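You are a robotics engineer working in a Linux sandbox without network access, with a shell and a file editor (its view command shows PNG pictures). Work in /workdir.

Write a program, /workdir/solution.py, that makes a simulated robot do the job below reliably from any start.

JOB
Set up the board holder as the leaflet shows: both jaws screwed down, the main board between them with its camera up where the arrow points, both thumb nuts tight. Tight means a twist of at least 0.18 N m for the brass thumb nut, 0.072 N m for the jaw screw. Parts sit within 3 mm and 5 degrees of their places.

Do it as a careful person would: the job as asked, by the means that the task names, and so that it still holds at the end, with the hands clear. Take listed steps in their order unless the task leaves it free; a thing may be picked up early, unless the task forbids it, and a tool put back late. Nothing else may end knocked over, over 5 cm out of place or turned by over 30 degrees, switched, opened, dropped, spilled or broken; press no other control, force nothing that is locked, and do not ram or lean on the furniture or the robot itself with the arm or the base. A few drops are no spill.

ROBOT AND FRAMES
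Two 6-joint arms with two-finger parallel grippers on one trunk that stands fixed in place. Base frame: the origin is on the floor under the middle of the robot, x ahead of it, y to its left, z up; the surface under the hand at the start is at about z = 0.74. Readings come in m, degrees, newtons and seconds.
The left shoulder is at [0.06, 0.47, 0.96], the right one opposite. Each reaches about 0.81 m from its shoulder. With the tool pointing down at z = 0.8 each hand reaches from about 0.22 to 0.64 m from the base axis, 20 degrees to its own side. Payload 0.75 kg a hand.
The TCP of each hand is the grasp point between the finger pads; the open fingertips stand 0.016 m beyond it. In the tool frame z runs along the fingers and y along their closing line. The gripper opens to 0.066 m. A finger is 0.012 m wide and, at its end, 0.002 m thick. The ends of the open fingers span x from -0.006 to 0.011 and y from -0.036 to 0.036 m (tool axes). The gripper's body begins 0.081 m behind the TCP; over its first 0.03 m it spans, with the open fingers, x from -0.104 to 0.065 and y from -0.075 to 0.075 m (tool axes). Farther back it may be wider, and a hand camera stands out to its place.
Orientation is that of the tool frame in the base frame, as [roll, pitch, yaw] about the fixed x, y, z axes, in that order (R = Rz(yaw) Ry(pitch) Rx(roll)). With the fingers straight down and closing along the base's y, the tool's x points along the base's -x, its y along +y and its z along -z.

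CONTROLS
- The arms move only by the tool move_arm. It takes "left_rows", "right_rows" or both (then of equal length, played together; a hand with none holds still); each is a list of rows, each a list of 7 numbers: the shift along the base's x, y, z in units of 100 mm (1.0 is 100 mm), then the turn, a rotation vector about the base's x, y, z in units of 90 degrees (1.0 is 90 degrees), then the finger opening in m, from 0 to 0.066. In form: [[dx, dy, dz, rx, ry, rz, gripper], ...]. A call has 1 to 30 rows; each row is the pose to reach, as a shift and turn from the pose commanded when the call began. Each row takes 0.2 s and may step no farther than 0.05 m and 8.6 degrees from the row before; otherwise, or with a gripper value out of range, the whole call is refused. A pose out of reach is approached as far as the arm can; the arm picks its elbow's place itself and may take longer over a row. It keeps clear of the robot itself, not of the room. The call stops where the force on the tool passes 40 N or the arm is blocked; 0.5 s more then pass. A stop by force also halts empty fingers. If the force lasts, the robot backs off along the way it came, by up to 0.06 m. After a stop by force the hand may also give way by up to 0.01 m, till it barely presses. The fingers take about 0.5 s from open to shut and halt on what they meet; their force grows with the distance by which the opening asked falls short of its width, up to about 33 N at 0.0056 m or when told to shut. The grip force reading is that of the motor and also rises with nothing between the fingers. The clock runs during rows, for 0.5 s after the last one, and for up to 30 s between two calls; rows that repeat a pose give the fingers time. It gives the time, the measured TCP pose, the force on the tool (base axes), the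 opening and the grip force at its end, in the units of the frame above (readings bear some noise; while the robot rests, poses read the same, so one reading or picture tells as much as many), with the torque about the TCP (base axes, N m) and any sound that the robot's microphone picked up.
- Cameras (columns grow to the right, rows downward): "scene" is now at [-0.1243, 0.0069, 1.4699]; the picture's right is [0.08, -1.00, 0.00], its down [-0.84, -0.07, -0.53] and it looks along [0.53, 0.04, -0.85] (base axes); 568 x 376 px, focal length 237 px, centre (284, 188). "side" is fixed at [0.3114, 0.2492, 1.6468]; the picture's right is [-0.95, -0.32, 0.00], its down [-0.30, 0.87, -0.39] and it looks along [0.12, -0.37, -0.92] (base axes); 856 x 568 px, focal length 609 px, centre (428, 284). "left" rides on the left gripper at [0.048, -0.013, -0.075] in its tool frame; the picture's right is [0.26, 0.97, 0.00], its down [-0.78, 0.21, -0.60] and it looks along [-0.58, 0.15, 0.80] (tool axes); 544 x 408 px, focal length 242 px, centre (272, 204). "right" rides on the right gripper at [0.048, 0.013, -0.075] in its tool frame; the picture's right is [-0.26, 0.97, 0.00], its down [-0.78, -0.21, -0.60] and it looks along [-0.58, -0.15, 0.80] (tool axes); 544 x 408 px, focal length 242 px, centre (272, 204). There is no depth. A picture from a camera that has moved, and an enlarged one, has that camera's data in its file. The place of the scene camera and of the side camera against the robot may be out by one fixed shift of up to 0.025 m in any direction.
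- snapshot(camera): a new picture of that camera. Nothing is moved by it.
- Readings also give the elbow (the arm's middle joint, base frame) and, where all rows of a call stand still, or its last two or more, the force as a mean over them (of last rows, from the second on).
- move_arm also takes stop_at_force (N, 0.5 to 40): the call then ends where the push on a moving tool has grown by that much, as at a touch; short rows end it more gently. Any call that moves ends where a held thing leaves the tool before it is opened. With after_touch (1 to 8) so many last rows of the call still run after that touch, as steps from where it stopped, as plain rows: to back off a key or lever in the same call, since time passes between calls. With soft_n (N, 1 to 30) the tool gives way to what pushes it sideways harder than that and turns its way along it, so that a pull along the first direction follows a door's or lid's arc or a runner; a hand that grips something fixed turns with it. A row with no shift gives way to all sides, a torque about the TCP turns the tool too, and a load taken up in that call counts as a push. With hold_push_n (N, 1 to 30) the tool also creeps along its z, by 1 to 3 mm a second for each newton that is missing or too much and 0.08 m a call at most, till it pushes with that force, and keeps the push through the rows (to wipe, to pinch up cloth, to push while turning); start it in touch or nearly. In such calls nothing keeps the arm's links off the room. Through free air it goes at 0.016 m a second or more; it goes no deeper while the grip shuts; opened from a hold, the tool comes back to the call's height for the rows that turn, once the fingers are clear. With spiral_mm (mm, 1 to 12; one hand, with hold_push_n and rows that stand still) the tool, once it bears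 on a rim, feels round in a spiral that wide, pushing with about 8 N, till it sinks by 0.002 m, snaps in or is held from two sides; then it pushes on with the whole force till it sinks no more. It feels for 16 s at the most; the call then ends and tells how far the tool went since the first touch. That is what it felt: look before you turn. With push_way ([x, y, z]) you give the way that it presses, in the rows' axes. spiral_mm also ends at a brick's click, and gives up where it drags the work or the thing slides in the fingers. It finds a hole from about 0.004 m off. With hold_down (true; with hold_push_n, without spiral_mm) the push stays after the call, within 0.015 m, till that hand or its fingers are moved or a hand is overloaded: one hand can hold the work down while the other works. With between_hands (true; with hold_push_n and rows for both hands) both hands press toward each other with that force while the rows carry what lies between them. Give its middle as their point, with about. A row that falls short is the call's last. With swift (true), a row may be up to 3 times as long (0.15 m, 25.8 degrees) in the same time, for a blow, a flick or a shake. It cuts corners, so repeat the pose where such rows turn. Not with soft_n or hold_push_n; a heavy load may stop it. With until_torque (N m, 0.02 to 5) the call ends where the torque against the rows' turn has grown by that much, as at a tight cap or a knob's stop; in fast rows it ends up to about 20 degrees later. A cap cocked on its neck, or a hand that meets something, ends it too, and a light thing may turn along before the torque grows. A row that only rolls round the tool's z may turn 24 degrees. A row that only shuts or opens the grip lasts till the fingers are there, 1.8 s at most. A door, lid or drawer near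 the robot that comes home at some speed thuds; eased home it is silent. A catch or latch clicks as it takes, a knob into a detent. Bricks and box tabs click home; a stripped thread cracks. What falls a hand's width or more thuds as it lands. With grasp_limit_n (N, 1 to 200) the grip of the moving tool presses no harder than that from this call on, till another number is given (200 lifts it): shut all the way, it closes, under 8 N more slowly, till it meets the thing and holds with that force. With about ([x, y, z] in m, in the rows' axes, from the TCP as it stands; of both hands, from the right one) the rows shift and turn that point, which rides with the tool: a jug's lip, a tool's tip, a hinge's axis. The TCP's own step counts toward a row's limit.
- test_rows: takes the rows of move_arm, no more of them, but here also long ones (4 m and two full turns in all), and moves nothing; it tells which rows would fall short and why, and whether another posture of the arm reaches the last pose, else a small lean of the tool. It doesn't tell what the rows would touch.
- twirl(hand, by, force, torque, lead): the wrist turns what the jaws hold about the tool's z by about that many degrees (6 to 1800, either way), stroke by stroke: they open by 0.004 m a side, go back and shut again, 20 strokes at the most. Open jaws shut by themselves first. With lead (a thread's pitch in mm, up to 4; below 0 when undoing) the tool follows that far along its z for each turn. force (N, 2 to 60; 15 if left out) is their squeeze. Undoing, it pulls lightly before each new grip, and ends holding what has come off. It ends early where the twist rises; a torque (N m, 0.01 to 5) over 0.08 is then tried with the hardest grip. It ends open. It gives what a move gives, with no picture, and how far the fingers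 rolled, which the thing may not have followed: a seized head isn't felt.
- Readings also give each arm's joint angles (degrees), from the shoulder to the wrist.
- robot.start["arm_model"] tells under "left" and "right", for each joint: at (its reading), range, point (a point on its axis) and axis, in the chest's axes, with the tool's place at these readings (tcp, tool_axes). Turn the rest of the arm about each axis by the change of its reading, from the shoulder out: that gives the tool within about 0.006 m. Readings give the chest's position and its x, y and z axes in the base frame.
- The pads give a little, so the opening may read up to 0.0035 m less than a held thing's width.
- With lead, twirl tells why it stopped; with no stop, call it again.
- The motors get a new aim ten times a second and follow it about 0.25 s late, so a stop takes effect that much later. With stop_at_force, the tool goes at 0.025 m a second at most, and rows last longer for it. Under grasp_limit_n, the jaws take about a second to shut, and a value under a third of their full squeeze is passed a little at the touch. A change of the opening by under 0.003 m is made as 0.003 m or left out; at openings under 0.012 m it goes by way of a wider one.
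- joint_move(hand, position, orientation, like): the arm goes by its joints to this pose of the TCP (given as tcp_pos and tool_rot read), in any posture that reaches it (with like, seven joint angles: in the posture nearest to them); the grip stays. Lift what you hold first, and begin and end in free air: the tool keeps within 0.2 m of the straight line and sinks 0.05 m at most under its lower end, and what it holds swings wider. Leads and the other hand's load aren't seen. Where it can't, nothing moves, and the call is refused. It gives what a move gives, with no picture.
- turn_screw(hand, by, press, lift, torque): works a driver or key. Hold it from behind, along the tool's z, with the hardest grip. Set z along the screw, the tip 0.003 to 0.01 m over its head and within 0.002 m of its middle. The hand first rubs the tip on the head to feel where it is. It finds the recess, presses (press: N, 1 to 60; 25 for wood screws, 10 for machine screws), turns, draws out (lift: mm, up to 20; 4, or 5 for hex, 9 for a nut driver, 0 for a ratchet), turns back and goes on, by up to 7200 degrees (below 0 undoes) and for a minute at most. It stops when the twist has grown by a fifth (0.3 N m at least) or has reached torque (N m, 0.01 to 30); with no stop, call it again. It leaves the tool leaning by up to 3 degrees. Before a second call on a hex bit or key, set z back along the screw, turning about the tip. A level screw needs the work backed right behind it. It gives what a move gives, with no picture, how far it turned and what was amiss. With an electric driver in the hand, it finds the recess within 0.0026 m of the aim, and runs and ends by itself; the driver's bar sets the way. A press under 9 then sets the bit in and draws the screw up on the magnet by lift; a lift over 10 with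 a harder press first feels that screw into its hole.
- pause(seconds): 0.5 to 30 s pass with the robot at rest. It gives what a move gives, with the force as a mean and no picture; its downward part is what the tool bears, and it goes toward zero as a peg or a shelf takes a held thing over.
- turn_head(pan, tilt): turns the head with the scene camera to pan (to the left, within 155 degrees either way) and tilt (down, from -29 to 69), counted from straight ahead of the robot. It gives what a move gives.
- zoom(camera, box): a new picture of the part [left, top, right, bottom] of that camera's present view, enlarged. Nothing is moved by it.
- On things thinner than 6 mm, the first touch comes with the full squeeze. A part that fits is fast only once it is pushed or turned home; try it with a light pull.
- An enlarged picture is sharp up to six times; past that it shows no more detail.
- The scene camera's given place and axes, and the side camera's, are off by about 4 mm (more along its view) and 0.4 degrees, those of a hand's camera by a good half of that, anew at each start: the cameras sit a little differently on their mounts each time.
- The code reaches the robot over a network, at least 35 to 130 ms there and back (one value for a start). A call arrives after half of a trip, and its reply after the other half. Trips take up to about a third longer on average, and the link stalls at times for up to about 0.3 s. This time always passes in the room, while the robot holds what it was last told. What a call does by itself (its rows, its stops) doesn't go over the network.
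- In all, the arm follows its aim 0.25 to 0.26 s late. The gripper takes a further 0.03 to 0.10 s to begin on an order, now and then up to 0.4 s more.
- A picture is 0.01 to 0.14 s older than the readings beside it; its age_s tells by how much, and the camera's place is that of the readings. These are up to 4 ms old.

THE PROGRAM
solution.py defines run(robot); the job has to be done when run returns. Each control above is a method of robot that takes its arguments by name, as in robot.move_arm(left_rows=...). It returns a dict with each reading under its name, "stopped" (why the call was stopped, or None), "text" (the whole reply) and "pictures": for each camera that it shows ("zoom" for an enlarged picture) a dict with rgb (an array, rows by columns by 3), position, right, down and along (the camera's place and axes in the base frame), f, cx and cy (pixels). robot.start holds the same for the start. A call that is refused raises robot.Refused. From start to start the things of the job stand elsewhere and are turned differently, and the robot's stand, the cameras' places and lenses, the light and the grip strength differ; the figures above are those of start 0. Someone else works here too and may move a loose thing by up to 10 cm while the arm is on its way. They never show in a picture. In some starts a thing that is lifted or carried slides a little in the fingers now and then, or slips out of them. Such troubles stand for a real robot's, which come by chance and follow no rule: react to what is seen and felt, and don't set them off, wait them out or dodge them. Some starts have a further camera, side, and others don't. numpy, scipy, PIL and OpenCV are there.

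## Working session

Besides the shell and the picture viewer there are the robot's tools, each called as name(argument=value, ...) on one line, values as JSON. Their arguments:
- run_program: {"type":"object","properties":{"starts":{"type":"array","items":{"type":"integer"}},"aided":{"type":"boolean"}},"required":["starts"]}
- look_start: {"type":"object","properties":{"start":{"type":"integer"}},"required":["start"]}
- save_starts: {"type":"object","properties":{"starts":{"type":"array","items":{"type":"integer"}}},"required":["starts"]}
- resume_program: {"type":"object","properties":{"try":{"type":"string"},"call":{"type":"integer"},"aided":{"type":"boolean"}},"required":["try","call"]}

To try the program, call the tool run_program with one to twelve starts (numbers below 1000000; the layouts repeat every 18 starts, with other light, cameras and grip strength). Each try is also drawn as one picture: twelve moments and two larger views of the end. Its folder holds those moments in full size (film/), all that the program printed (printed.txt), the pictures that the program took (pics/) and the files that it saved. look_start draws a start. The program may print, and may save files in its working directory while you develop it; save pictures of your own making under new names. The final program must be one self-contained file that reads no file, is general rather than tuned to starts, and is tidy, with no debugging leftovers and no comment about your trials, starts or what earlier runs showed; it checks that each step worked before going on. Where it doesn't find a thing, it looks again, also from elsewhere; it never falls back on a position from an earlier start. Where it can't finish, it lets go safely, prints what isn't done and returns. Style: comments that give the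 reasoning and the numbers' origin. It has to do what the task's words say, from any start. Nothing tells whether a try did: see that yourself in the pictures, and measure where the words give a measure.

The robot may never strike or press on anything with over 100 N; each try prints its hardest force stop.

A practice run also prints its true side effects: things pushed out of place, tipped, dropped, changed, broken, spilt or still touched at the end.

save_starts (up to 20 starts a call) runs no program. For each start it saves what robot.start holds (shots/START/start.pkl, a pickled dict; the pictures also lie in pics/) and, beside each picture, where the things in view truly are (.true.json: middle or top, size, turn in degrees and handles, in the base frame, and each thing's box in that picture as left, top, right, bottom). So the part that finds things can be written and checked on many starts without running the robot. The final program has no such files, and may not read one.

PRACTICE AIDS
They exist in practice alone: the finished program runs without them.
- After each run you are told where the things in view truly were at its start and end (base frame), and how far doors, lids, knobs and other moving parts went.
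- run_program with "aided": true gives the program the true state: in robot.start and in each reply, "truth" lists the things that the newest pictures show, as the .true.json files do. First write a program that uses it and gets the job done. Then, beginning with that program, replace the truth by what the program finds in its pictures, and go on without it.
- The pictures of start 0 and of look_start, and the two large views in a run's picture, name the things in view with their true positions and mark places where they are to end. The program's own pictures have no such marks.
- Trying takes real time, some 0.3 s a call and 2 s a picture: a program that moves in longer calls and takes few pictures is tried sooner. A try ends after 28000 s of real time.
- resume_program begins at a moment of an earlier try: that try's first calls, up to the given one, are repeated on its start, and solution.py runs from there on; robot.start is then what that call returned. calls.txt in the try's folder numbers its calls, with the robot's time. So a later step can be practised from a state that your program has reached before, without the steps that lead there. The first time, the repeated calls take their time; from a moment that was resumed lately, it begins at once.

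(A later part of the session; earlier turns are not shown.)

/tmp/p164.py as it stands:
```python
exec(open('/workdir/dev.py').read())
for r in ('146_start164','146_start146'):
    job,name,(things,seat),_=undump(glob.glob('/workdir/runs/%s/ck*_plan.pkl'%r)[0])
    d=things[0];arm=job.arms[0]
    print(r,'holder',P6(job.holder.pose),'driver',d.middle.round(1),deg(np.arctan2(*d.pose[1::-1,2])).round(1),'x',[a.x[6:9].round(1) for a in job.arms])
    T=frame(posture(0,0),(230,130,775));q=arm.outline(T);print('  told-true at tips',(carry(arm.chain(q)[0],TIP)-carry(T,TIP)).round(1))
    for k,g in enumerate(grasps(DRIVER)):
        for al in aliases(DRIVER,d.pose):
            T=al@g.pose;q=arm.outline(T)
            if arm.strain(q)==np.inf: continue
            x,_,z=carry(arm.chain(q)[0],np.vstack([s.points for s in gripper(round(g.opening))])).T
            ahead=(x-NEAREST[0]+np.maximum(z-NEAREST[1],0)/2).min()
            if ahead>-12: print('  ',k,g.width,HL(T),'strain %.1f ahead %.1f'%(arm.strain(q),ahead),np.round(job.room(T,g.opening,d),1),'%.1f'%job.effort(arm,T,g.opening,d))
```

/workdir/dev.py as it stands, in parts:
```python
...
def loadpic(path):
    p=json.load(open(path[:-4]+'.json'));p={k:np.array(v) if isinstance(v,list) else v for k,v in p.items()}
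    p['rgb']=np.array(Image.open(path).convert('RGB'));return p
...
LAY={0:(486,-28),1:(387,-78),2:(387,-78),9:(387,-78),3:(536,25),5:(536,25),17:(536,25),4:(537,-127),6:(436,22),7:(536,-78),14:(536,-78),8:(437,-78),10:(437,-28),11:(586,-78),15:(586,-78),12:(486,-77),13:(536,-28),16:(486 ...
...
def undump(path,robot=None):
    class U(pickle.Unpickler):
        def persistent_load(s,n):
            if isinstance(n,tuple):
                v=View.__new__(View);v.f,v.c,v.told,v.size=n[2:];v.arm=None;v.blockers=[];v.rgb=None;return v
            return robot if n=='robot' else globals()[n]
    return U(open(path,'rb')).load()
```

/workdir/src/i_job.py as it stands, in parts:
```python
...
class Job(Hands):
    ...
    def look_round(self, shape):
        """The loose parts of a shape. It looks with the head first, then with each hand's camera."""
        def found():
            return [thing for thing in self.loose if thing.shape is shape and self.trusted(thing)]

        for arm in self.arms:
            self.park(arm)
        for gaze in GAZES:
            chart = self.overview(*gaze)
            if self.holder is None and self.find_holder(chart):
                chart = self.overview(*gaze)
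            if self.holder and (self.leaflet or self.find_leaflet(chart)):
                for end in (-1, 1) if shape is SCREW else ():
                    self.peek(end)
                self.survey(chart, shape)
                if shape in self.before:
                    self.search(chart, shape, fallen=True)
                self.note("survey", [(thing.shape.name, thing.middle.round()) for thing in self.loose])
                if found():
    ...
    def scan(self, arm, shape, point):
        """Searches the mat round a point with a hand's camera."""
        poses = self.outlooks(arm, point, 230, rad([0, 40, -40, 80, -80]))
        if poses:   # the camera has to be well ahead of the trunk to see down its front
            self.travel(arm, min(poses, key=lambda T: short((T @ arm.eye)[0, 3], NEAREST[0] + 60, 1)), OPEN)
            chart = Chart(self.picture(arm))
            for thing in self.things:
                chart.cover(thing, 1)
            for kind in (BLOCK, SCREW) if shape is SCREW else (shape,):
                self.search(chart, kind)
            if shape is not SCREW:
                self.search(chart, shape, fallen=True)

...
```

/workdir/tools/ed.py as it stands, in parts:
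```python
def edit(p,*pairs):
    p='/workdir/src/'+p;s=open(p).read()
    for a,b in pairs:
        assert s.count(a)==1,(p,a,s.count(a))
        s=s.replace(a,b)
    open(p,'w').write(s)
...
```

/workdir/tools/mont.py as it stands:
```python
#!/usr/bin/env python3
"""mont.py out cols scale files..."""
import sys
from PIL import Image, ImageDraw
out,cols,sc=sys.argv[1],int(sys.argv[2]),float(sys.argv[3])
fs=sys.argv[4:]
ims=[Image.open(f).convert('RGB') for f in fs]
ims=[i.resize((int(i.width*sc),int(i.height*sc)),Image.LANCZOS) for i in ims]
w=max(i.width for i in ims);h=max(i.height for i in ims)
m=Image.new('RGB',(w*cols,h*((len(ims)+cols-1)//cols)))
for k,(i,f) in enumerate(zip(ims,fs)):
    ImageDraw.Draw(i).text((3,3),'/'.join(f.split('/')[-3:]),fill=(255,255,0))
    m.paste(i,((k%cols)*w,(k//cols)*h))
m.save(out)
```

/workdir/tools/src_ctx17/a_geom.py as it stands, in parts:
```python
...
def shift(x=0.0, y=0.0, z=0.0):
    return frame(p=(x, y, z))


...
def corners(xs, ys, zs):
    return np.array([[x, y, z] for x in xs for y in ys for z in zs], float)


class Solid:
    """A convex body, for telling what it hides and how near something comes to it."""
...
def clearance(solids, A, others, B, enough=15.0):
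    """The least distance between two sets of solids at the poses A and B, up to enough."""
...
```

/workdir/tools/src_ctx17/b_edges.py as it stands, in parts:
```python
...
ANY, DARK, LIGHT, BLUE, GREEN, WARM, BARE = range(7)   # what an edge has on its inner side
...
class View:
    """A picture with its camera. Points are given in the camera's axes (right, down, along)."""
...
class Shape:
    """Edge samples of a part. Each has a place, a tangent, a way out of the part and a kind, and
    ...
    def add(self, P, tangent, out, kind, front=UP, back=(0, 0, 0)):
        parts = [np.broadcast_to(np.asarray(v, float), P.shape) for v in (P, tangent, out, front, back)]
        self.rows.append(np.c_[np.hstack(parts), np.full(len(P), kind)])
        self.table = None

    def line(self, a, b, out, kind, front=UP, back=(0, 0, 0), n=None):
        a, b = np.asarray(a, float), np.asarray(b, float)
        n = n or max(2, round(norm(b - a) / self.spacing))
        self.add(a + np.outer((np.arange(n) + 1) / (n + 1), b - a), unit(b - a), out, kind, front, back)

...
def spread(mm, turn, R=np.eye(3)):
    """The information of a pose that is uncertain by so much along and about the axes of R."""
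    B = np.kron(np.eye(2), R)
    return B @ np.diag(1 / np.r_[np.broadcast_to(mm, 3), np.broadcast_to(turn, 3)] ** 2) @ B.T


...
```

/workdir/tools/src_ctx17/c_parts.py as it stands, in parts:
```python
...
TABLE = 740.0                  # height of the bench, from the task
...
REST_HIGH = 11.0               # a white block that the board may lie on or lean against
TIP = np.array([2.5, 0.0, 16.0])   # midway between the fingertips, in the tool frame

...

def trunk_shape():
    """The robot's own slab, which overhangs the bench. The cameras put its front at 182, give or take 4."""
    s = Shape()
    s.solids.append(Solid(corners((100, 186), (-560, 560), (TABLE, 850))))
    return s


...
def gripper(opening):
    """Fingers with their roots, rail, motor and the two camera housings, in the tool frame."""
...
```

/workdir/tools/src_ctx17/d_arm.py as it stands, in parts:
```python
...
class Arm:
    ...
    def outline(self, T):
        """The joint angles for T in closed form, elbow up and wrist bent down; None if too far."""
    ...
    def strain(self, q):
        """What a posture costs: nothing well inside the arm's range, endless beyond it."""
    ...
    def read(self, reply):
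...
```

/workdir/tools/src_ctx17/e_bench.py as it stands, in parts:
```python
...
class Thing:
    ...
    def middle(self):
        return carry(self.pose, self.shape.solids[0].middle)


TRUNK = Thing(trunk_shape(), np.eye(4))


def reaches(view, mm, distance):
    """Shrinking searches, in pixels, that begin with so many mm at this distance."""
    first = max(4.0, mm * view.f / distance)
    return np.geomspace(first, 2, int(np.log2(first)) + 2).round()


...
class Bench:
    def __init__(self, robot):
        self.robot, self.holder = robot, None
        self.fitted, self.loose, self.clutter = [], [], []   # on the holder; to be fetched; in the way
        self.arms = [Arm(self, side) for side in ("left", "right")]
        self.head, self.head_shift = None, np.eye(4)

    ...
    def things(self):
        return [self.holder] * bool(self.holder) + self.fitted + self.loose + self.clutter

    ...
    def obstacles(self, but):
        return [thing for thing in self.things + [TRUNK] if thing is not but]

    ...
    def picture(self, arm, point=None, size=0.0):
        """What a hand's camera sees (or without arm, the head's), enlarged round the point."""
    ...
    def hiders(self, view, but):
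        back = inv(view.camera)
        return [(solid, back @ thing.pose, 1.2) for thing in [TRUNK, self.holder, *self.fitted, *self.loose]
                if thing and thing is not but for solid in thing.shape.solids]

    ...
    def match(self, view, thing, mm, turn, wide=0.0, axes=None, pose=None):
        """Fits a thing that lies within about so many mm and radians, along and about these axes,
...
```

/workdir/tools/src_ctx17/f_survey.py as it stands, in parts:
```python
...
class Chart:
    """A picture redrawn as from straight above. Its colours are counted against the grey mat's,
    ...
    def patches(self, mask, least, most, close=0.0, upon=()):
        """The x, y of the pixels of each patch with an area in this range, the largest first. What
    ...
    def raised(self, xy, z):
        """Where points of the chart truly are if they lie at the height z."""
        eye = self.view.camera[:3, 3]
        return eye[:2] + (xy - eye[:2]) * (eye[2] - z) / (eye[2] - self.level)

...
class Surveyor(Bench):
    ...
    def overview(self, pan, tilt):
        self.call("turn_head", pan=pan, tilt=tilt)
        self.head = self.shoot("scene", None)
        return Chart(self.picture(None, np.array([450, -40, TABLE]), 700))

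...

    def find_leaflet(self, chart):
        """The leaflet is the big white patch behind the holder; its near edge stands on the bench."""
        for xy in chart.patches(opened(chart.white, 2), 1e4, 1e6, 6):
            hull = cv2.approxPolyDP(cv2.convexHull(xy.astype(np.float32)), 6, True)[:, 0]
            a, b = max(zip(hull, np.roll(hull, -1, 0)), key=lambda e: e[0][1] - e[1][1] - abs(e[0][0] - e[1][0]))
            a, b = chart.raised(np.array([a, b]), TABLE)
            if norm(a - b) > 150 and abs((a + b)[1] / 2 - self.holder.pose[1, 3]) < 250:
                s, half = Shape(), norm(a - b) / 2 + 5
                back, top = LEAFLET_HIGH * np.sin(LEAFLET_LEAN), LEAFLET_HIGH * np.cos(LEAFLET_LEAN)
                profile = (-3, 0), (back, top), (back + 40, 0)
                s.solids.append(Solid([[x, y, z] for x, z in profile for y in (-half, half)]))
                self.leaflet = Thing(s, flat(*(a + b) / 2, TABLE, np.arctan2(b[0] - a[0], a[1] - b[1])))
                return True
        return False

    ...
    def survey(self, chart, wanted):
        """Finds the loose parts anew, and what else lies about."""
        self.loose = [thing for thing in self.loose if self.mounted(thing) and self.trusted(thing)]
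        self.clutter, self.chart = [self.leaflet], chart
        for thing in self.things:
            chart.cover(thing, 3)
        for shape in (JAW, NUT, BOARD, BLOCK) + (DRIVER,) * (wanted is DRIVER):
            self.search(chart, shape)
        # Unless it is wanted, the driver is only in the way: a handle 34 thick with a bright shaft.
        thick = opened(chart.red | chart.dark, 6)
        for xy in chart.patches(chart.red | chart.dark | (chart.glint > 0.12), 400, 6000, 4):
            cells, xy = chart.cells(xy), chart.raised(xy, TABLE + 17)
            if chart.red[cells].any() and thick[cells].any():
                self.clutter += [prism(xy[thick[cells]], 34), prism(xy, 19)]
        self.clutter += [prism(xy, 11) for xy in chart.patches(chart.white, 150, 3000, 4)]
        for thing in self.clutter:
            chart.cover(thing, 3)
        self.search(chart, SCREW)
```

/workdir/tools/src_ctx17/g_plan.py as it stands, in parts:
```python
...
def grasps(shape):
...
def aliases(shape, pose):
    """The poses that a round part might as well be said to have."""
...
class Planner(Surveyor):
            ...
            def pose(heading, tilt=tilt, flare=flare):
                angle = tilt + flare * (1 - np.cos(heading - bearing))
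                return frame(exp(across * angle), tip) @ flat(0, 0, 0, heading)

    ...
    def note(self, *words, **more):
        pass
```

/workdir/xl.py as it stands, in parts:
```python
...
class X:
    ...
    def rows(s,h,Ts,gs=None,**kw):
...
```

```bash
cd /workdir && cat > /tmp/trunk.py <<'EOF'
exec(open('/workdir/dev.py').read())
s=Shape();s.line((0,-250,0),(0,250,0),(1,0,0),DARK,n=60)
class B(Surveyor):
    def __init__(s): s.holder=None;s.fitted=[];s.loose=[];s.clutter=[];s.doubts=[]
    def hiders(s,*a): return []
b=B();out=[];seen=set()
for r in sorted(glob.glob('/workdir/runs/[01]??_*'))[::-1]:
    st=int(r.split('start')[-1])
    ck=sorted(glob.glob(r+'/ck*_mount.pkl'))
    z=sorted(glob.glob(r+'/pics/*_zoom.png'),key=lambda p:int(p.split('/')[-1].split('_')[0]))
    if st in seen or not ck or not z or int(z[0].split('/')[-1].split('_')[0])>12 or len(seen)>55: continue
    try: job=undump(ck[0])[0]
    except Exception as e: continue
    seen.add(st);v=View(loadpic(z[0]));v.told=job.head_shift@v.told
    true=round((LAY[st%18][0]-35)/50)*50+35
    t=Thing(s,shift(182,0,825));f=b.match(v,t,(20,.1,.1),(1e-3,1e-3,.007))
    e=job.holder.pose[0,3]-true;out.append((e,f.place[0,3]-182,job.head_shift[2,3],f.share))
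    if f.share<.9 or abs(out[-1][1]-e)>2: print(r[-12:],'%.2f %d'%(f.share,f.count),'holder err %.1f trunk %.1f diff %.1f dz %.1f'%(e,out[-1][1],out[-1][1]-e,job.head_shift[2,3]))
o=np.array(out);print(len(o),o[:,0].min(),o[:,0].max(),o[:,0].std(),(o[:,1]-o[:,0]).mean(),(o[:,1]-o[:,0]).std())
EOF
python /tmp/trunk.py | tail -32
```

```text
141_start147 0.00 0 holder err 2.5 trunk 0.0 diff -2.5 dz -26.4
s/127_start7 0.25 15 holder err -0.4 trunk -1.4 diff -1.1 dz -18.0
/127_start25 0.48 29 holder err 6.0 trunk 6.8 diff 0.8 dz -9.9
126_start142 1.00 60 holder err -1.2 trunk 10.9 diff 12.1 dz -16.2
126_start141 0.42 25 holder err 7.7 trunk 5.9 diff -1.7 dz -18.1
126_start140 0.37 22 holder err 1.6 trunk 49.4 diff 47.8 dz -24.7
126_start139 0.15 9 holder err -9.1 trunk -7.9 diff 1.2 dz -13.9
126_start138 1.00 60 holder err -5.2 trunk 7.4 diff 12.6 dz -12.9
125_start137 0.48 29 holder err -4.5 trunk -3.6 diff 0.9 dz -8.7
125_start135 0.87 52 holder err -7.2 trunk -7.4 diff -0.1 dz -17.8
125_start133 0.22 13 holder err -7.0 trunk -8.3 diff -1.3 dz -16.6
125_start131 0.27 16 holder err -8.8 trunk -9.9 diff -1.1 dz -20.5
115_start126 1.00 60 holder err 5.1 trunk 16.1 diff 11.0 dz -13.9
115_start125 0.02 1 holder err -5.6 trunk 2.9 diff 8.5 dz -14.1
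115_start113 0.22 13 holder err 1.6 trunk -0.1 diff -1.7 dz -16.4
115_start112 0.15 9 holder err 4.8 trunk 5.4 diff 0.6 dz -18.6
115_start111 0.00 0 holder err 6.1 trunk -0.0 diff -6.1 dz -15.2
/111_start52 1.00 60 holder err -11.5 trunk 0.7 diff 12.2 dz -21.7
/111_start45 0.83 50 holder err 7.6 trunk 7.7 diff 0.1 dz -16.3
111_start104 0.17 10 holder err -4.7 trunk -5.1 diff -0.4 dz -19.8
111_start101 0.48 29 holder err -6.6 trunk -7.0 diff -0.4 dz -21.0
/108_start66 1.00 60 holder err 7.9 trunk 19.9 diff 12.1 dz -4.3
/108_start43 0.22 13 holder err -2.9 trunk -3.5 diff -0.7 dz -20.3
/108_start33 0.70 42 holder err 0.2 trunk -0.7 diff -1.0 dz -21.2
/108_start31 0.08 5 holder err -9.7 trunk -5.4 diff 4.3 dz -14.5
/108_start27 0.83 50 holder err -4.5 trunk -3.4 diff 1.1 dz -8.8
/070_start86 0.12 7 holder err 18.9 trunk 16.9 diff -2.0 dz -17.2
/070_start40 0.43 26 holder err 11.7 trunk 11.5 diff -0.2 dz -12.4
/070_start23 0.00 0 holder err 0.9 trunk 0.0 diff -0.9 dz -19.8
/070_start18 1.00 60 holder err -4.1 trunk 7.5 diff 11.6 dz -19.0
/068_start83 0.25 15 holder err 7.8 trunk 6.8 diff -1.0 dz -14.7
56 -13.992095319822965 18.917159051623685 6.8219156655501285 2.2243868888314218 7.524386298658651
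```

```bash
cd /workdir && cat > /tmp/e4.py <<'EOF'
exec(open('tools/ed.py').read())
edit('c_parts.py',
('''    """The robot's own slab, which overhangs the bench. The cameras put its front at 182, give or take 4."""
    s = Shape()
    s.solids.append(Solid(corners((100, 186), (-560, 560), (TABLE, 850))))
''','''    """The robot's own slab, which overhangs the bench, about its upper front edge; with some room to spare."""
    s = Shape()
    s.line((0, -250, 0), (0, 250, 0), (1, 0, 0), DARK, n=60)
    s.solids.append(Solid(corners((-82, 2), (-560, 560), (TABLE - TRUNK_EDGE[2], 25))))
'''),
('''TIP = np.array(''','''TRUNK_EDGE = 182.0, 0.0, 825.0   # the middle of the upper front edge of the robot's trunk, as the cameras see it
TIP = np.array('''),
('''SCREW, ''','''SCREW, ''') if 0 else ('''def trunk_shape():''','''def trunk_shape():'''))
edit('e_bench.py',
('''TRUNK = Thing(trunk_shape(), np.eye(4))


''',''''''),
('''        self.robot, self.holder = robot, None
''','''        self.robot, self.holder, self.trunk = robot, None, Thing(trunk_shape(), shift(*TRUNK_EDGE))
'''),
('self.things + [TRUNK]','self.things + [self.trunk]'),
('''        return [(solid, back @ thing.pose, 1.2) for thing in [TRUNK, self.holder, *self.fitted, *self.loose]
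''','''        return [(solid, back @ thing.pose, 1.2) for thing in [self.trunk, self.holder, *self.fitted, *self.loose]
'''))
edit('f_survey.py',
('''    def find_leaflet(self, chart):
''','''    def find_trunk(self, chart):
        """That frame can be 20 mm off the robot's, which matters to a part that lies close to the trunk.
        Where the mat reaches that far, the trunk's edge stands out against it."""
        seen = self.match(chart.view, self.trunk, (20, 0.1, 0.1), (0.001, 0.001, 0.007))
        self.note("trunk", seen.share, seen.place[:3, 3])
        if seen.share > 0.8 and abs(seen.place[0, 3] - TRUNK_EDGE[0]) < 25:
            self.trunk.pose = seen.place

    def find_leaflet(self, chart):
'''))
edit('i_job.py',
('''                chart = self.overview(*gaze)
            if self.holder and''','''                chart = self.overview(*gaze)
                self.find_trunk(chart)
            if self.holder and'''),
('''            chart = Chart(self.picture(arm))
''','''            try:
                chart = Chart(self.picture(arm))
            except Trouble:   # too little of the mat shows from here
                return
'''))
EOF
python /tmp/e4.py; grep -n "^class Shape" -A14 src/b_edges.py; cat > /tmp/trunk2.py <<'EOF'
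exec(open('/workdir/dev.py').read())
seen=set();rows={}
for r in sorted(glob.glob('/workdir/runs/[01]??_*'))[::-1]:
    st=int(r.split('start')[-1])
    ck=sorted(glob.glob(r+'/ck*_mount.pkl'))
    z=sorted(glob.glob(r+'/pics/*_zoom.png'),key=lambda p:int(p.split('/')[-1].split('_')[0]))
    if st in seen or not ck or not z or int(z[0].split('/')[-1].split('_')[0])>12: continue
    try: job=undump(ck[0])[0]
    except Exception as e: continue
    seen.add(st);v=View(loadpic(z[0]));v.told=job.head_shift@v.told
    true=round((LAY[st%18][0]-35)/50)*50+35
    job.trunk=Thing(trunk_shape(),shift(*TRUNK_EDGE));job.loose=[];job.fitted=[];job.chart.view=v;job.find_trunk(job.chart)
    e=job.holder.pose[0,3]-true
    rows.setdefault(true,[]).append('%.0f%s'%(job.trunk.pose[0,3]-182-e,'?'*int(job.trunk.pose[0,3]==182)))
for k in sorted(rows): print(k,' '.join(rows[k]))
EOF
python /tmp/trunk2.py
```

```text
54:class Shape:
55-    """Edge samples of a part. Each has a place, a tangent, a way out of the part and a kind, and
56-    counts where its first face looks toward the eye and (for an outline) its second looks away."""
57-
58-    def __init__(self, name="", spacing=2.0, rough=0.25):
59-        self.name, self.spacing, self.rough = name, spacing, rough   # between samples; how far edges may stray
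60-        self.rows, self.posts, self.skins, self.solids, self.table = [], [], [], [], None
61-
62-    @functools.cached_property
63-    def radius(self):
64-        return self.solids[0].radius
65-
66-    def add(self, P, tangent, out, kind, front=UP, back=(0, 0, 0)):
67-        parts = [np.broadcast_to(np.asarray(v, float), P.shape) for v in (P, tangent, out, front, back)]
68-        self.rows.append(np.c_[np.hstack(parts), np.full(len(P), kind)])Traceback (most recent call last):
  File "/tmp/trunk2.py", line 12, in <module>
    job.trunk=Thing(trunk_shape(),shift(*TRUNK_EDGE));job.loose=[];job.fitted=[];job.chart.view=v;job.find_trunk(job.chart)
                                                                                 ^^^^^^^^^
AttributeError: 'Job' object has no attribute 'chart'
```

```bash
cd /workdir && sed -i 's/job.chart.view=v;job.find_trunk(job.chart)/job.find_trunk(type("C",(),dict(view=v)))/' /tmp/trunk2.py && python /tmp/trunk2.py
```

```text
385 6? -4? 1? 7? -8? -9? 4? 4? 6? -1?
435 9? 5? -13? 5? -2? 14? 3? 7? -0? 8? 6? -2? -4?
485 3? 1? 5? -5? 11? -8? 4? 3? 5? -7?
535 3? 12? -8? 6? -1? -3? 7? 4? 6? -2? 0? -6? -2? 9? 7? 9? 6? -2? -5? -6? 5? 3? 10? -19? -12? -1? -0? -6? 9? 2? -11? 12? 1? -5?
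585 1? -8? 4? 7? -0? -8? -1? -8? -5? -6? -7?
```

```bash
cd /workdir && grep -n "    def samples" -A26 src/b_edges.py
```

```text
124:    def samples(self, eye):
125-        if self.table is None:
126-            self.table = np.vstack(self.rows) if self.rows else np.zeros((0, 16))
127-        S = self.table
128-        look = unit(eye - S[:, :3])
129-        S = S[((S[:, 9:12] * look).sum(1) > 0.02) & ((S[:, 12:15] * look).sum(1) <= 0)]
130-        rows = [S[:, [0, 1, 2, 3, 4, 5, 6, 7, 8, 15]]]
131-        for x, y, r, zs, kind in self.posts:
132-            to = (eye - (x, y, 0)) * (1, 1, 0)
133-            c = r / max(norm(to), 1e-6)
134-            for side in (-1, 1) if c < 0.5 else ():
135-                out = unit(to) * c + side * np.cross(UP, unit(to)) * np.sqrt(1 - c * c)
136-                rows.append([[x + r * out[0], y + r * out[1], z, *UP, *out, kind] for z in zs])
137-        for P, out, kinds in self.skins:   # the outline is the border of what faces the eye
138-            look = unit(eye - P)
139-            faces = np.pad((out * look).sum(-1) > 0, ((1, 1), (0, 0)), "edge")
140-            at = faces[1:-1] & ~(faces[2:] & faces[:-2] & np.roll(faces, 1, 1)[1:-1] & np.roll(faces, -1, 1)[1:-1])
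141-            rows.append(np.c_[P[at], np.cross(out, look)[at], out[at], kinds[at]])
142-        S = np.vstack(rows)
143-        for solid in self.solids:
144-            S = S[~solid.hides(eye, S[:, :3], -0.35)]
145-        return S
146-
147-
148-def find_edges(view, shape, pose, reach, others=()):
149-    """For each sample in view, the three best edges within reach pixels across it."""
150-    S = shape.samples(inv(pose)[:3, 3])
```

```bash
cd /workdir && cat > /tmp/e5.py <<'EOF'
exec(open('tools/ed.py').read())
edit('c_parts.py',
('''    s.line((0, -250, 0), (0, 250, 0), (1, 0, 0), DARK, n=60)
    s.solids.append(Solid(corners((-82''','''    s.solids.append(Solid(corners((-82'''))
edit('f_survey.py',
('''    def find_trunk(self, chart):
''','''    def find_trunk(self, view):
'''),
('''        seen = self.match(chart.view, self.trunk, (20, 0.1, 0.1), (0.001, 0.001, 0.007))
        self.note("trunk", seen.share, seen.place[:3, 3])
        if seen.share > 0.8 and abs(seen.place[0, 3] - TRUNK_EDGE[0]) < 25:
            self.trunk.pose = seen.place
''','''        edge, guess = Shape(), inv(view.camera) @ self.trunk.pose
        edge.line((0, -250, 0), (0, 250, 0), (1, 0, 0), DARK, n=60)
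        prior = guess, spread((20, 0.1, 0.1), (0.001, 0.001, 0.007), guess[:3, :3])
        seen = fit(view, edge, guess, reaches(view, 30, guess[2, 3]), prior)
        self.note("trunk", seen.share, (view.camera @ seen.pose)[:3, 3])
        if seen.share > 0.8 and norm(gap(seen.pose, guess)[:3]) < 25:
            self.trunk.pose = view.camera @ seen.pose
'''))
edit('i_job.py',('self.find_trunk(chart)','self.find_trunk(chart.view)'))
EOF
python /tmp/e5.py; sed -i 's/job.find_trunk(type("C",(),dict(view=v)))/job.find_trunk(v)/' /tmp/trunk2.py && python /tmp/trunk2.py
```

```text
385 1 -0 1 -0 0 -2 1 0 6? -1?
435 2 -0 -1 0 0 0 -0 -1 -0 1 2 -1 -1
485 12 12 13 11 12 12 12 12 12 10
535 3? 12? -8? 6? -1? -3? 7? 4? 6? -2? 0? -6? -2? 9? 7? 9? 6? -2? -5? -6? 5? 3? 10? -19? -12? -1? -0? -6? 9? 2? -11? 12? 1? -5?
585 1? -8? 4? 7? -0? -8? -1? -8? -5? -6? -7?
```

```bash
cd /workdir && sed -e 's/^    e=job.holder.pose/    if true==385: job.note=lambda *a:print(r[-14:],z[0][-12:],a,round(v.f));job.trunk.pose=shift(*TRUNK_EDGE);job.find_trunk(v)\n&/' /tmp/trunk2.py > /tmp/trunk3.py && python /tmp/trunk3.py | head -10; sed -i "s/^    d=things\[0\];arm=job.arms\[0\]/&;z=sorted(glob.glob('runs\/%s\/pics\/*_zoom.png'%r))[0];v=View(loadpic(z));v.told=job.head_shift@v.told;job.trunk=Thing(trunk_shape(),shift(*TRUNK_EDGE));job.find_trunk(v);print(job.trunk.pose[:3,3]);job.doubts=[];job.note=print;job.plan(things,seat)/" /tmp/p164.py && python /tmp/p164.py | grep -v inf
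```

```text
s/146_start164 006_zoom.png ('trunk', np.float64(0.8833333333333333), array([177.,   0., 825.])) 498
s/146_start146 006_zoom.png ('trunk', np.float64(0.95), array([185.53,  -0.  , 825.  ])) 500
s/142_start153 006_zoom.png ('trunk', np.float64(0.85), array([182.27,  -0.  , 825.  ])) 500
s/125_start135 006_zoom.png ('trunk', np.float64(0.8666666666666667), array([174.64,  -0.  , 825.  ])) 499
ns/111_start45 006_zoom.png ('trunk', np.float64(0.8333333333333334), array([189.68,  -0.  , 825.  ])) 500
ns/111_start20 006_zoom.png ('trunk', np.float64(0.9), array([188.96,   0.  , 825.  ])) 499
ns/108_start27 006_zoom.png ('trunk', np.float64(0.8333333333333334), array([178.64,   0.  , 825.  ])) 499
ns/067_start38 008_zoom.png ('trunk', np.float64(0.9166666666666666), array([178.78,   0.  , 825.  ])) 500
ns/064_start37 008_zoom.png ('trunk', np.float64(0.7833333333333333), array([176.15,  -0.  , 825.  ])) 500
ns/047_start19 006_zoom.png ('trunk', np.float64(0.7833333333333333), array([182.62,  -0.  , 825.  ])) 498
[177.   0. 825.]Traceback (most recent call last):
  File "/tmp/p164.py", line 4, in <module>
    d=things[0];arm=job.arms[0];z=sorted(glob.glob('runs/%s/pics/*_zoom.png'%r))[0];v=View(loadpic(z));v.told=job.head_shift@v.told;job.trunk=Thing(trunk_shape(),shift(*TRUNK_EDGE));job.find_trunk(v);print(job.trunk.pose[:3,3]);job.doubts=[];job.note=print;job.plan(things,seat)
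                                                                                                                                                                                                                                                                 ~~~~~~~~^^^^^^^^^^^^^
  File "/workdir/src/g_plan.py", line 246, in plan
    raise Trouble("no hand can take it there")
Trouble: no hand can take it there
```

```bash
cd /workdir && sed -i 's/if seen.share > 0.8 and norm(gap(seen.pose, guess)/if seen.share > 0.6 and norm(gap(seen.pose, guess)/' src/f_survey.py && python /tmp/trunk2.py; sed -i 's/;job.plan(things,seat)//' /tmp/p164.py; python /tmp/p164.py
```

```text
385 1 -0 1 -0 0 -2 1 0 -0 -0
435 2 -0 -1 0 0 0 -0 -1 -0 1 2 -1 -1
485 12 12 13 11 12 12 12 12 12 10
535 3? 12? -8? 6? -1? -3? 7? 4? 6? -2? 0? -6? -2? 9? 7? 9? 6? -2? -5? -6? 5? 3? 10? -19? -12? -1? -0? -6? 9? 2? -11? 12? 1? -5?
585 1? -8? 4? 7? -1 -8? -1? -8? -5? -6? -7?
[177.   0. 825.]
146_start164 holder [379.2 -72.4 740.  -90.    0. ] driver [209.9 195.1 756.8] 95.5 x [array([7.6, 6.8, 1.1]), array([-0.2,  4.4, -0.3])]
  told-true at tips [  1.1 -17.7   1.5]
   13 35 (h95 l0) strain 0.0 ahead 2.6 [-0.5 -2.2] inf
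   14 35 (h-84 l0) strain 0.0 ahead 4.4 [ 0.3 -1.3] inf
   15 35 (h95 l0) strain 0.1 ahead 12.7 [-1.1  9.6] inf
   16 35 (h-84 l0) strain 0.1 ahead 13.3 [-1.1 10.5] inf
   21 35 (h95 l26) strain 0.0 ahead 2.1 [ 0.6 -7.2] inf
   22 35 (h-84 l26) strain 0.6 ahead -2.9 [-4.2 -9.8] inf
   23 35 (h95 l28) strain 0.0 ahead 10.8 [-0.8  3.8] inf
   24 35 (h-84 l28) strain 0.2 ahead 7.1 [-0.8 -0.3] inf
   27 6 (h95 l19) strain 0.0 ahead 23.6 [-5.5  1.4] inf
   28 6 (h95 l21) strain 0.0 ahead 26.6 [-4.6  6.6] inf
   31 6 (h-84 l-5) strain 0.0 ahead 24.4 [-4.9  7. ] inf
   32 6 (h-84 l-6) strain 0.0 ahead 28.0 [-4.5 12.2] inf
[185.53  -0.   825.  ]
146_start146 holder [388.6 -84.3 740.  -90.3   0. ] driver [218.  180.5 756.8] 95.7 x [array([13.6, -5.8,  0.5]), array([ 7.2, -4.1,  0.5])]
  told-true at tips [-7.6 -4.3  2.3]
   13 35 (h95 l0) strain 0.0 ahead 2.4 [-1.3 -3.1] inf
   14 35 (h-84 l0) strain 0.0 ahead 4.2 [-0.5 -2.2] inf
   15 35 (h95 l0) strain 0.1 ahead 12.4 [6.  8.7] 7.4
   16 35 (h-84 l0) strain 0.1 ahead 12.9 [6.  9.7] 6.6
   21 35 (h95 l26) strain 0.0 ahead 2.0 [ 0.6 -7.6] inf
   22 35 (h-84 l26) strain 0.6 ahead -3.7 [ -5.1 -10. ] inf
   23 35 (h95 l28) strain 0.0 ahead 10.7 [0.  4.2] inf
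   24 35 (h-84 l28) strain 0.2 ahead 6.8 [ 0.  -0.5] inf
   27 6 (h95 l19) strain 0.0 ahead 23.5 [6.  1.1] inf
   28 6 (h95 l21) strain 0.0 ahead 26.6 [6.  6.8] 5.1
   31 6 (h-84 l-5) strain 0.0 ahead 24.0 [6.  7.3] 4.5
   32 6 (h-84 l-5) strain 0.0 ahead 27.7 [ 6.  12.4] 1.7
```

```bash
cd /workdir && cat > /tmp/p164b.py <<'EOF'
exec(open('/workdir/dev.py').read())
job,name,(things,seat),_=undump(glob.glob('/workdir/runs/146_start164/ck*_plan.pkl')[0])
job.trunk=Thing(trunk_shape(),shift(177,0,825));d=things[0];g=grasps(DRIVER)[32]
for al in aliases(DRIVER,d.pose):
    T=al@g.pose
    if job.arms[0].strain(job.arms[0].outline(T))<np.inf:
        for o in job.obstacles(d): print(o.shape.name or 'clutter',o.middle.round(),round(clearance(gripper(21)[0:3:2],T,o.shape.solids,o.pose),1),end=' | ')
EOF
python /tmp/p164b.py
```

```text
holder [379. -72. 747.] 15.0 | jaw [379.  -3. 760.] 15.0 | jaw [ 379. -142.  760.] 15.0 | screw [ 379. -160.  757.] 15.0 | screw [379.  16. 757.] 15.0 | thumb nut [ 297. -213.  747.] 15.0 | thumb nut [ 266. -357.  747.] 15.0 | board [281.  18. 741.] 15.0 | block [314. 143. 748.] 15.0 | screw [314. 125. 754.] 15.0 | screw [314. 161. 754.] 15.0 | clutter [ 704. -176.  834.] 15.0 | clutter [219. 186. 757.] 2.4 | clutter [219. 164. 750.] -4.5 | clutter [228. -75. 746.] 15.0 | clutter [137.   0. 795.] 15.0 | 
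```

```bash
cd /workdir && cat > /tmp/e6.py <<'EOF'
exec(open('tools/ed.py').read())
edit('f_survey.py',
('''        for xy in chart.patches(chart.red | chart.dark | (chart.glint > 0.12), 400, 6000, 4):
            cells, xy = chart.cells(xy), chart.raised(xy, TABLE + 17)
            if chart.red[cells].any() and thick[cells].any():
''','''        for xy in chart.patches(chart.red | chart.dark | (chart.glint > 0.12), 400, 6000, 4):
            cells, xy = chart.cells(xy), chart.raised(xy, TABLE + 17)
            if wanted is not DRIVER and chart.red[cells].any() and thick[cells].any():
'''))
EOF
python /tmp/e6.py; cat > steps.py <<'EOF'
STEPS[:]=STEPS[:7]
EOF
cat solution.py
```

```text
exec(open('/workdir/hook.py').read())
```

run_program(starts=[164,166,182,200])

```text
start 164: the program ran to its end; ended at 1424 s after 1129 calls; force stops 0; side effects: none; picture: runs/147_start164/film.png
truly, at the start (base frame, m): blue holder jaw middle [0.437, 0.116, 0.748], turned -167.0 degrees; blue holder jaw middle [0.426, -0.259, 0.748], turned -33.0 degrees; green main board middle [0.287, 0.013, 0.742], turned -123.0 degrees; jaw screw middle [0.32, 0.155, 0.755], turned -90.0 degrees; jaw screw middle [0.32, 0.119, 0.755], turned -90.0 degrees; brass thumb nut middle [0.303, -0.218, 0.746], turned -80.0 degrees; brass thumb nut middle [0.272, -0.362, 0.746], turned -66.0 degrees; stubby screwdriver middle [0.217, 0.16, 0.756], turned -83.0 degrees; leaflet middle [0.7, -0.18, 0.873], turned -86.0 degrees
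truly, at the end (base frame, m): blue holder jaw middle [0.385, -0.009, 0.762], turned 90.0 degrees; blue holder jaw middle [0.385, -0.147, 0.762], turned -90.0 degrees; green main board middle [0.287, 0.013, 0.742], turned -123.0 degrees; jaw screw middle [0.385, 0.01, 0.759], turned -69.0 degrees; jaw screw middle [0.385, -0.166, 0.759], turned 21.0 degrees; brass thumb nut middle [0.303, -0.218, 0.746], turned -80.0 degrees; brass thumb nut middle [0.272, -0.362, 0.746], turned -66.0 degrees; stubby screwdriver middle [0.214, 0.159, 0.756], turned -84.0 degrees; yellow screwdriver middle [0.268, -0.785, 0.81], turned 137.0 degrees; key row one to three middle [0.385, 0.772, 0.754], turned -90.0 degrees
A screw is tight, at 0.31 N m.
A screw is tight, at 0.45 N m.

start 166: the program ran to its end; ended at 1587 s after 1260 calls; force stops 0; side effects: none; picture: runs/147_start166/film.png
truly, at the start (base frame, m): blue holder jaw middle [0.537, 0.067, 0.748], turned 151.0 degrees; blue holder jaw middle [0.572, -0.363, 0.748], turned -98.0 degrees; green main board middle [0.357, -0.095, 0.75], turned -119.0 degrees; jaw screw middle [0.47, 0.105, 0.755], turned -90.0 degrees; jaw screw middle [0.47, 0.069, 0.755], turned -90.0 degrees; brass thumb nut middle [0.43, -0.317, 0.746], turned -144.0 degrees; brass thumb nut middle [0.412, -0.372, 0.746], turned -104.0 degrees; stubby screwdriver middle [0.339, 0.062, 0.756], turned -82.0 degrees
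truly, at the end (base frame, m): blue holder jaw middle [0.535, -0.058, 0.762], turned 90.0 degrees; blue holder jaw middle [0.535, -0.197, 0.762], turned -90.0 degrees; green main board middle [0.357, -0.095, 0.75], turned -119.0 degrees; jaw screw middle [0.535, -0.04, 0.759], turned -40.0 degrees; jaw screw middle [0.535, -0.216, 0.759], turned -61.0 degrees; brass thumb nut middle [0.43, -0.317, 0.746], turned -144.0 degrees; brass thumb nut middle [0.412, -0.372, 0.746], turned -104.0 degrees; stubby screwdriver middle [0.34, 0.061, 0.756], turned -82.0 degrees
A screw is tight, at 0.32 N m.
A screw is tight, at 0.35 N m.
The driver's return: it slipped out of the fingers.

start 182: the program ran to its end; ended at 1437 s after 1133 calls; force stops 1, the hardest at 40 N; side effects: none; picture: runs/147_start182/film.png
truly, at the start (base frame, m): blue holder jaw middle [0.437, 0.116, 0.748], turned -167.0 degrees; blue holder jaw middle [0.426, -0.259, 0.748], turned -33.0 degrees; green main board middle [0.287, 0.013, 0.742], turned -123.0 degrees; jaw screw middle [0.32, 0.155, 0.755], turned -90.0 degrees; brass thumb nut middle [0.303, -0.218, 0.746], turned -80.0 degrees; brass thumb nut middle [0.272, -0.362, 0.746], turned -66.0 degrees; stubby screwdriver middle [0.217, 0.159, 0.756], turned -83.0 degrees; leaflet middle [0.7, -0.18, 0.873], turned -86.0 degrees
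truly, at the end (base frame, m): blue holder jaw middle [0.385, -0.009, 0.762], turned 90.0 degrees; blue holder jaw middle [0.385, -0.146, 0.762], turned -90.0 degrees; green main board middle [0.287, 0.013, 0.742], turned -123.0 degrees; jaw screw middle [0.385, -0.166, 0.759], turned -162.0 degrees; brass thumb nut middle [0.303, -0.218, 0.746], turned -80.0 degrees; brass thumb nut middle [0.272, -0.362, 0.746], turned -66.0 degrees; stubby screwdriver middle [0.214, 0.159, 0.756], turned -84.0 degrees; yellow screwdriver middle [0.267, -0.785, 0.81], turned 137.0 degrees
A screw is tight, at 0.23 N m.
A screw is tight, at 0.36 N m.

start 200: the program ran to its end; ended at 1449 s after 1130 calls; force stops 0; side effects: none; picture: runs/147_start200/film.png
truly, at the start (base frame, m): blue holder jaw middle [0.437, 0.116, 0.748], turned -167.0 degrees; blue holder jaw middle [0.426, -0.259, 0.748], turned -33.0 degrees; green main board middle [0.287, 0.013, 0.742], turned -123.0 degrees; jaw screw middle [0.32, 0.155, 0.755], turned -90.0 degrees; jaw screw middle [0.32, 0.119, 0.755], turned -90.0 degrees; brass thumb nut middle [0.303, -0.218, 0.746], turned -80.0 degrees; brass thumb nut middle [0.272, -0.362, 0.746], turned -66.0 degrees; stubby screwdriver middle [0.217, 0.159, 0.756], turned -83.0 degrees; leaflet middle [0.7, -0.18, 0.873], turned -86.0 degrees
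truly, at the end (base frame, m): blue holder jaw middle [0.385, -0.009, 0.762], turned 90.0 degrees; blue holder jaw middle [0.385, -0.147, 0.762], turned -90.0 degrees; green main board middle [0.287, 0.013, 0.742], turned -123.0 degrees; jaw screw middle [0.385, 0.01, 0.759], turned -94.0 degrees; jaw screw middle [0.385, -0.166, 0.759], turned -176.0 degrees; brass thumb nut middle [0.303, -0.218, 0.746], turned -80.0 degrees; brass thumb nut middle [0.272, -0.362, 0.746], turned -66.0 degrees; stubby screwdriver middle [0.214, 0.159, 0.756], turned -88.0 degrees; yellow screwdriver middle [0.267, -0.785, 0.81], turned 137.0 degrees; key row one to three middle [0.385, 0.772, 0.754], turned -90.0 degrees; star key row middle [0.425, 0.772, 0.754], turned -90.0 degrees
A screw is tight, at 0.33 N m.
A screw is tight, at 0.39 N m.
The driver's return: it slipped out of the fingers.
```

```bash
cd /workdir; for s in 164 182 200; do echo $s; grep -E "trunk" runs/147_start$s/log.txt; grep -E "plan|== (mount|pick|put|scan)|!!|STOP" runs/147_start$s/log.txt | awk '/mount driver/{f=1} f' | cut -c1-70 | sed 's/ t=.*//' | tr '\n' ';'; echo; done; grep -E " grip " runs/147_start166/log.txt | cut -c1-80; grep -E "  turn " runs/147_start182/log.txt | awk '{print $1,$3,$4}' | head -60 | tr '\n' ';'
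```

```text
164
c9 trunk 0.93 [176.7 0.0 825.0]
c738 == mount driver -1;c749 plan 20.95 left 6 False;c752 == pick left driver (h-84 l-5);c773 == put left [442.5 119.4 747.5];c799 plan 12.21 left 34.50 True;c803 == pick left driver (h179 l-43);c895 == mount driver 1;c895 plan 19.99 left 34.50 False;c895 == put left [442.5 119.4 747.5];c923 plan 7.94 right 34.50 True;c927 == pick right driver (h-164 l-42);c1019 == mount driver 0;c1019 plan 21.92 right 34.50 False;c1019 == put right [510.0 75.1 747.5];c1048 plan 11.74 left 6 True;c1051 == pick left driver (h87 l-5);c1066 == put left [214.8 117.6 745.2];
182
c9 trunk 0.90 [172.8 0.0 825.0]
c756 == mount driver -1;c766 plan 20.62 left 6 False;c769 == pick left driver (h-84 l-5);c788 == put left [442.5 119.4 747.5];c816 plan 11.71 left 34.50 True;c819 == pick left driver (h-174 l-42);c912 == mount driver 1;c912 plan 19.69 left 34.50 False;c912 == put left [442.5 119.4 747.5];c940 plan 7.47 right 34.50 True;c944 == pick right driver (h-164 l-43);c1035 == mount driver 0;c1035 plan 21.69 right 34.50 False;c1035 == put right [510.0 45.1 747.5];c1061 plan 11.51 left 6 True;c1064 == pick left driver (h90 l-6);c1077 == put left [211.0 119.7 745.2];
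200
c9 trunk 0.90 [179.0 -0.0 825.0]
c734 == mount driver -1;c745 plan 21.02 left 6 False;c748 == pick left driver (h-83 l-5);c765 == put left [452.5 99.4 747.5];c791 plan 10.39 right 34.50 True;c795 == pick right driver (h-168 l-43);c874 == mount driver 1;c874 plan 2.42 right 34.50 True;c932 == mount driver 0;c932 plan 17.17 right 34.50 False;c932 == put right [452.5 99.4 747.5];c963 plan 6.94 left 6 True;c966 == pick left driver (h15 l-5);c988 STOP stopped in row 7 (left hand): the held thing left the tool; ;c988 !! pick it slipped out of the fingers;c1003 plan 9.08 left 35 False;c1007 == pick left driver (h-170 l0);c1022 == put left [376.9 136.9 747.5];c1049 plan 6.07 left 6 True;c1052 == pick left driver (h-134 l-6);c1073 == put left [219.6 102.0 746.4];
c59 grip [-0.2 0.2 -1.1 0.1 -0.6 -0.2] 59.20 33.10
c104 grip [-1.7 -0.8 1.2 -0.2 -0.9 0.8] 57.30 33.00
c167 grip [-0.9 -0.0 -1.4 -0.0 -0.6 0.2] 57.30 33.00
c231 grip [-0.9 -0.3 0.1 -0.2 -0.2 -0.2] 7.70 33.40
c486 grip [-0.83 0.60 0.19 0.29 0.72 0.49] 8.00 32.70
c1011 grip [-0.06 -0.22 0.09 -0.07 -0.81 0.09] 34.00 32.90
c1052 grip [-0.52 -0.78 0.27 0.56 0.25 -0.74] 31.80 33.40
c1230 grip [-1.7 -0.9 -2.4 0.4 -1.0 0.3] 33.30 33.20
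c887 -5 0.09;c888 -10 -0.02;c889 -15 0.10;c890 -20 0.06;c891 -25 -0.02;c892 -30 0.01;c893 -35 0.01;c894 -40 0.03;c895 -45 0.03;c896 -50 -0.00;c897 -55 -0.01;c898 -60 -0.03;c899 -65 0.03;c900 -70 0.00;c901 -75 0.01;c902 -80 0.14;c903 -85 0.11;c904 -90 0.24;c905 -95 0.24;c906 -100 0.28;c907 -105 0.32;c908 -110 0.23;c1016 0 0.10;c1017 -5 0.07;c1018 -10 0.02;c1019 -15 0.03;c1020 -20 0.01;c1021 -25 0.06;c1022 -30 0.02;c1023 -35 0.02;c1024 -40 -0.06;c1025 -45 0.03;c1026 -50 0.05;c1027 -55 0.20;c1028 -60 0.20;c1029 -65 0.25;c1030 -70 0.27;c1031 -75 0.36;
```

```bash
cd /workdir && cat > steps.py <<'EOF'
_i=Surveyor.identify
def identify(self,chart,shape,patches,wanted,fallen):
    if shape is DRIVER and chart.view.arm is None: patches=[xy for xy in patches if xy[:,0].mean()>270]
    return _i(self,chart,shape,patches,wanted,fallen)
Surveyor.identify=identify
EOF
echo /workdir/runs/147_start164/ck738_mount.pkl > resume.txt; ls runs/147_start164/ck738*; tail -1 runs/147_start164/calls.txt; tail -3 runs/147_start164/log.txt | cut -c1-60; grep -n "turn_head" runs/147_start164/calls.txt | sed -n 6,9p
```

```text
runs/147_start164/ck738_mount.pkl
1129 1423.7 s zoom
c1119 survey nut(266,-358,747) nut(297,-214,747) ard(281,17,
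c1129 survey nut(297,-213,747) nut(266,-357,747) ard(281,18,
end t=1421/1728
456:456 582.0 s turn_head
740:740 989.3 s turn_head
790:790 1047.5 s turn_head
914:914 1208.7 s turn_head
```

resume_program(try="147_start164", call=738)

```text
start 164: the program ran to its end; ended at 1499 s after 454 calls; force stops 0; side effects: none; picture: runs/148_start164/film.png
truly, at the start (base frame, m): blue holder jaw middle [0.437, 0.116, 0.748], turned -167.0 degrees; blue holder jaw middle [0.426, -0.259, 0.748], turned -33.0 degrees; green main board middle [0.287, 0.013, 0.742], turned -123.0 degrees; jaw screw middle [0.32, 0.155, 0.755], turned -90.0 degrees; jaw screw middle [0.32, 0.119, 0.755], turned -90.0 degrees; brass thumb nut middle [0.303, -0.218, 0.746], turned -80.0 degrees; brass thumb nut middle [0.272, -0.362, 0.746], turned -66.0 degrees; stubby screwdriver middle [0.217, 0.16, 0.756], turned -83.0 degrees; leaflet middle [0.7, -0.18, 0.873], turned -86.0 degrees
truly, at the end (base frame, m): blue holder jaw middle [0.385, -0.009, 0.762], turned 90.0 degrees; blue holder jaw middle [0.385, -0.147, 0.762], turned -90.0 degrees; green main board middle [0.287, 0.013, 0.742], turned -123.0 degrees; jaw screw middle [0.385, 0.011, 0.759], turned -75.0 degrees; jaw screw middle [0.385, -0.166, 0.759], turned 25.0 degrees; brass thumb nut middle [0.303, -0.218, 0.746], turned -80.0 degrees; brass thumb nut middle [0.272, -0.362, 0.746], turned -66.0 degrees; stubby screwdriver middle [0.213, 0.158, 0.756], turned -85.0 degrees; yellow screwdriver middle [0.268, -0.785, 0.81], turned 137.0 degrees
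A screw is tight, at 0.46 N m.
A screw is tight, at 0.34 N m.
```

```bash
cd /workdir && rm steps.py; grep -n "turn_head" runs/145_start166/calls.txt | head -9 | tr '\n' ';'; echo; grep -n "turn_head" runs/147_start166/calls.txt | head -7 | tr '\n' ';'; echo; grep -E "plan|== (pick|put)" runs/147_start166/log.txt | head -9 | cut -c1-70; ls runs/145_start166/pics | grep png | sort -n | awk -F_ '$1+0>40 && $1+0<135' | tr '\n' ' '
```

```text
3:3 8.7 s turn_head;7:7 13.5 s turn_head;36:36 58.8 s turn_head;66:66 94.9 s turn_head;115:115 156.4 s turn_head;151:151 194.9 s turn_head;217:217 269.8 s turn_head;284:284 328.6 s turn_head;521:521 694.9 s turn_head;
3:3 8.7 s turn_head;7:7 12.9 s turn_head;36:36 58.0 s turn_head;80:80 107.1 s turn_head;143:143 164.7 s turn_head;209:209 222.8 s turn_head;461:461 581.4 s turn_head;
c44 plan 3.72 left 60 False
c48 == pick left jaw (h-29 l9) t=73/80
c61 == put left [420.0 0.0 740.0] t=84/91
c88 plan 0.27 right 58 True
c91 == pick right jaw (h58 l20) t=117/128
c106 == put right [536.3 -54.0 753.8] t=130/139
c150 plan -0.30 right 58 True
c153 == pick right jaw (h-8 l0) t=173/190
c169 == put right [536.2 -192.0 753.8] t=188/202
041_right.png 045_scene.png 046_zoom.png 047_zoom.png 048_zoom.png 049_zoom.png 050_zoom.png 051_zoom.png 052_zoom.png 056_zoom.png 057_left.png 059_zoom.png 079_scene.png 080_zoom.png 081_zoom.png 082_zoom.png 083_zoom.png 084_zoom.png 085_zoom.png 086_zoom.png 091_zoom.png 092_left.png 095_zoom.png 109_left.png 
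```

```bash
cd /workdir && sed -n 44,66p runs/145_start166/calls.txt | tr '\n' ';'; grep -E "^c(4[4-9]|5[0-9]) " runs/147_start166/log.txt | cut -c1-80; cd runs/145_start166/pics; rm -f /tmp/a.png; python /workdir/tools/mont.py /tmp/a.png 3 0.8 046_zoom.png 056_zoom.png 059_zoom.png 080_zoom.png 091_zoom.png 095_zoom.png
```

```text
44 62.4 s zoom;45 73.4 s move_arm;46 74.4 s move_arm;47 74.5 s zoom;48 75.0 s snapshot;49 76.2 s move_arm;50 76.3 s zoom;51 77.2 s move_arm;52 78.0 s move_arm;53 78.8 s move_arm;54 79.6 s move_arm;55 80.5 s move_arm;56 81.3 s move_arm;57 82.1 s move_arm;58 82.9 s move_arm;59 83.7 s move_arm;60 84.5 s move_arm;61 85.3 s move_arm;62 86.3 s move_arm;63 87.2 s move_arm;64 88.6 s move_arm;65 93.8 s move_arm;66 94.9 s turn_head;c44 survey jaw(573,-358,746) jaw(538,72,746) nut(413,-367,747) nut(430,-312,747)
c44 plan 3.72 left 60 False
c47 spot 1.00 [-0.2 0.4 -1.9 -0.1 0.3 -0.1] #1
c48 neighbour 1.00 [-0.52 0.65 -0.04 0.00 -0.00 -0.87]
c48 == pick left jaw (h-29 l9) t=73/80
c50 spot 1.00 [0.10 0.16 0.08 -0.10 0.09 0.05] #2
c52   step False [-1.7 1.0] 7.65
c53   step False [0.36 -0.61] 6.81
c54   step False [-0.74 0.11] 6.45
c55   step False [0.24 -0.78] 5.61
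c56   step False [-0.19 -0.19] 3.65
c57   step False [-0.27 -0.19] 2.26
c58   step False [0.34 -0.67] 1.55
c59 grip [-0.2 0.2 -1.1 0.1 -0.6 -0.2] 59.20 33.10
```

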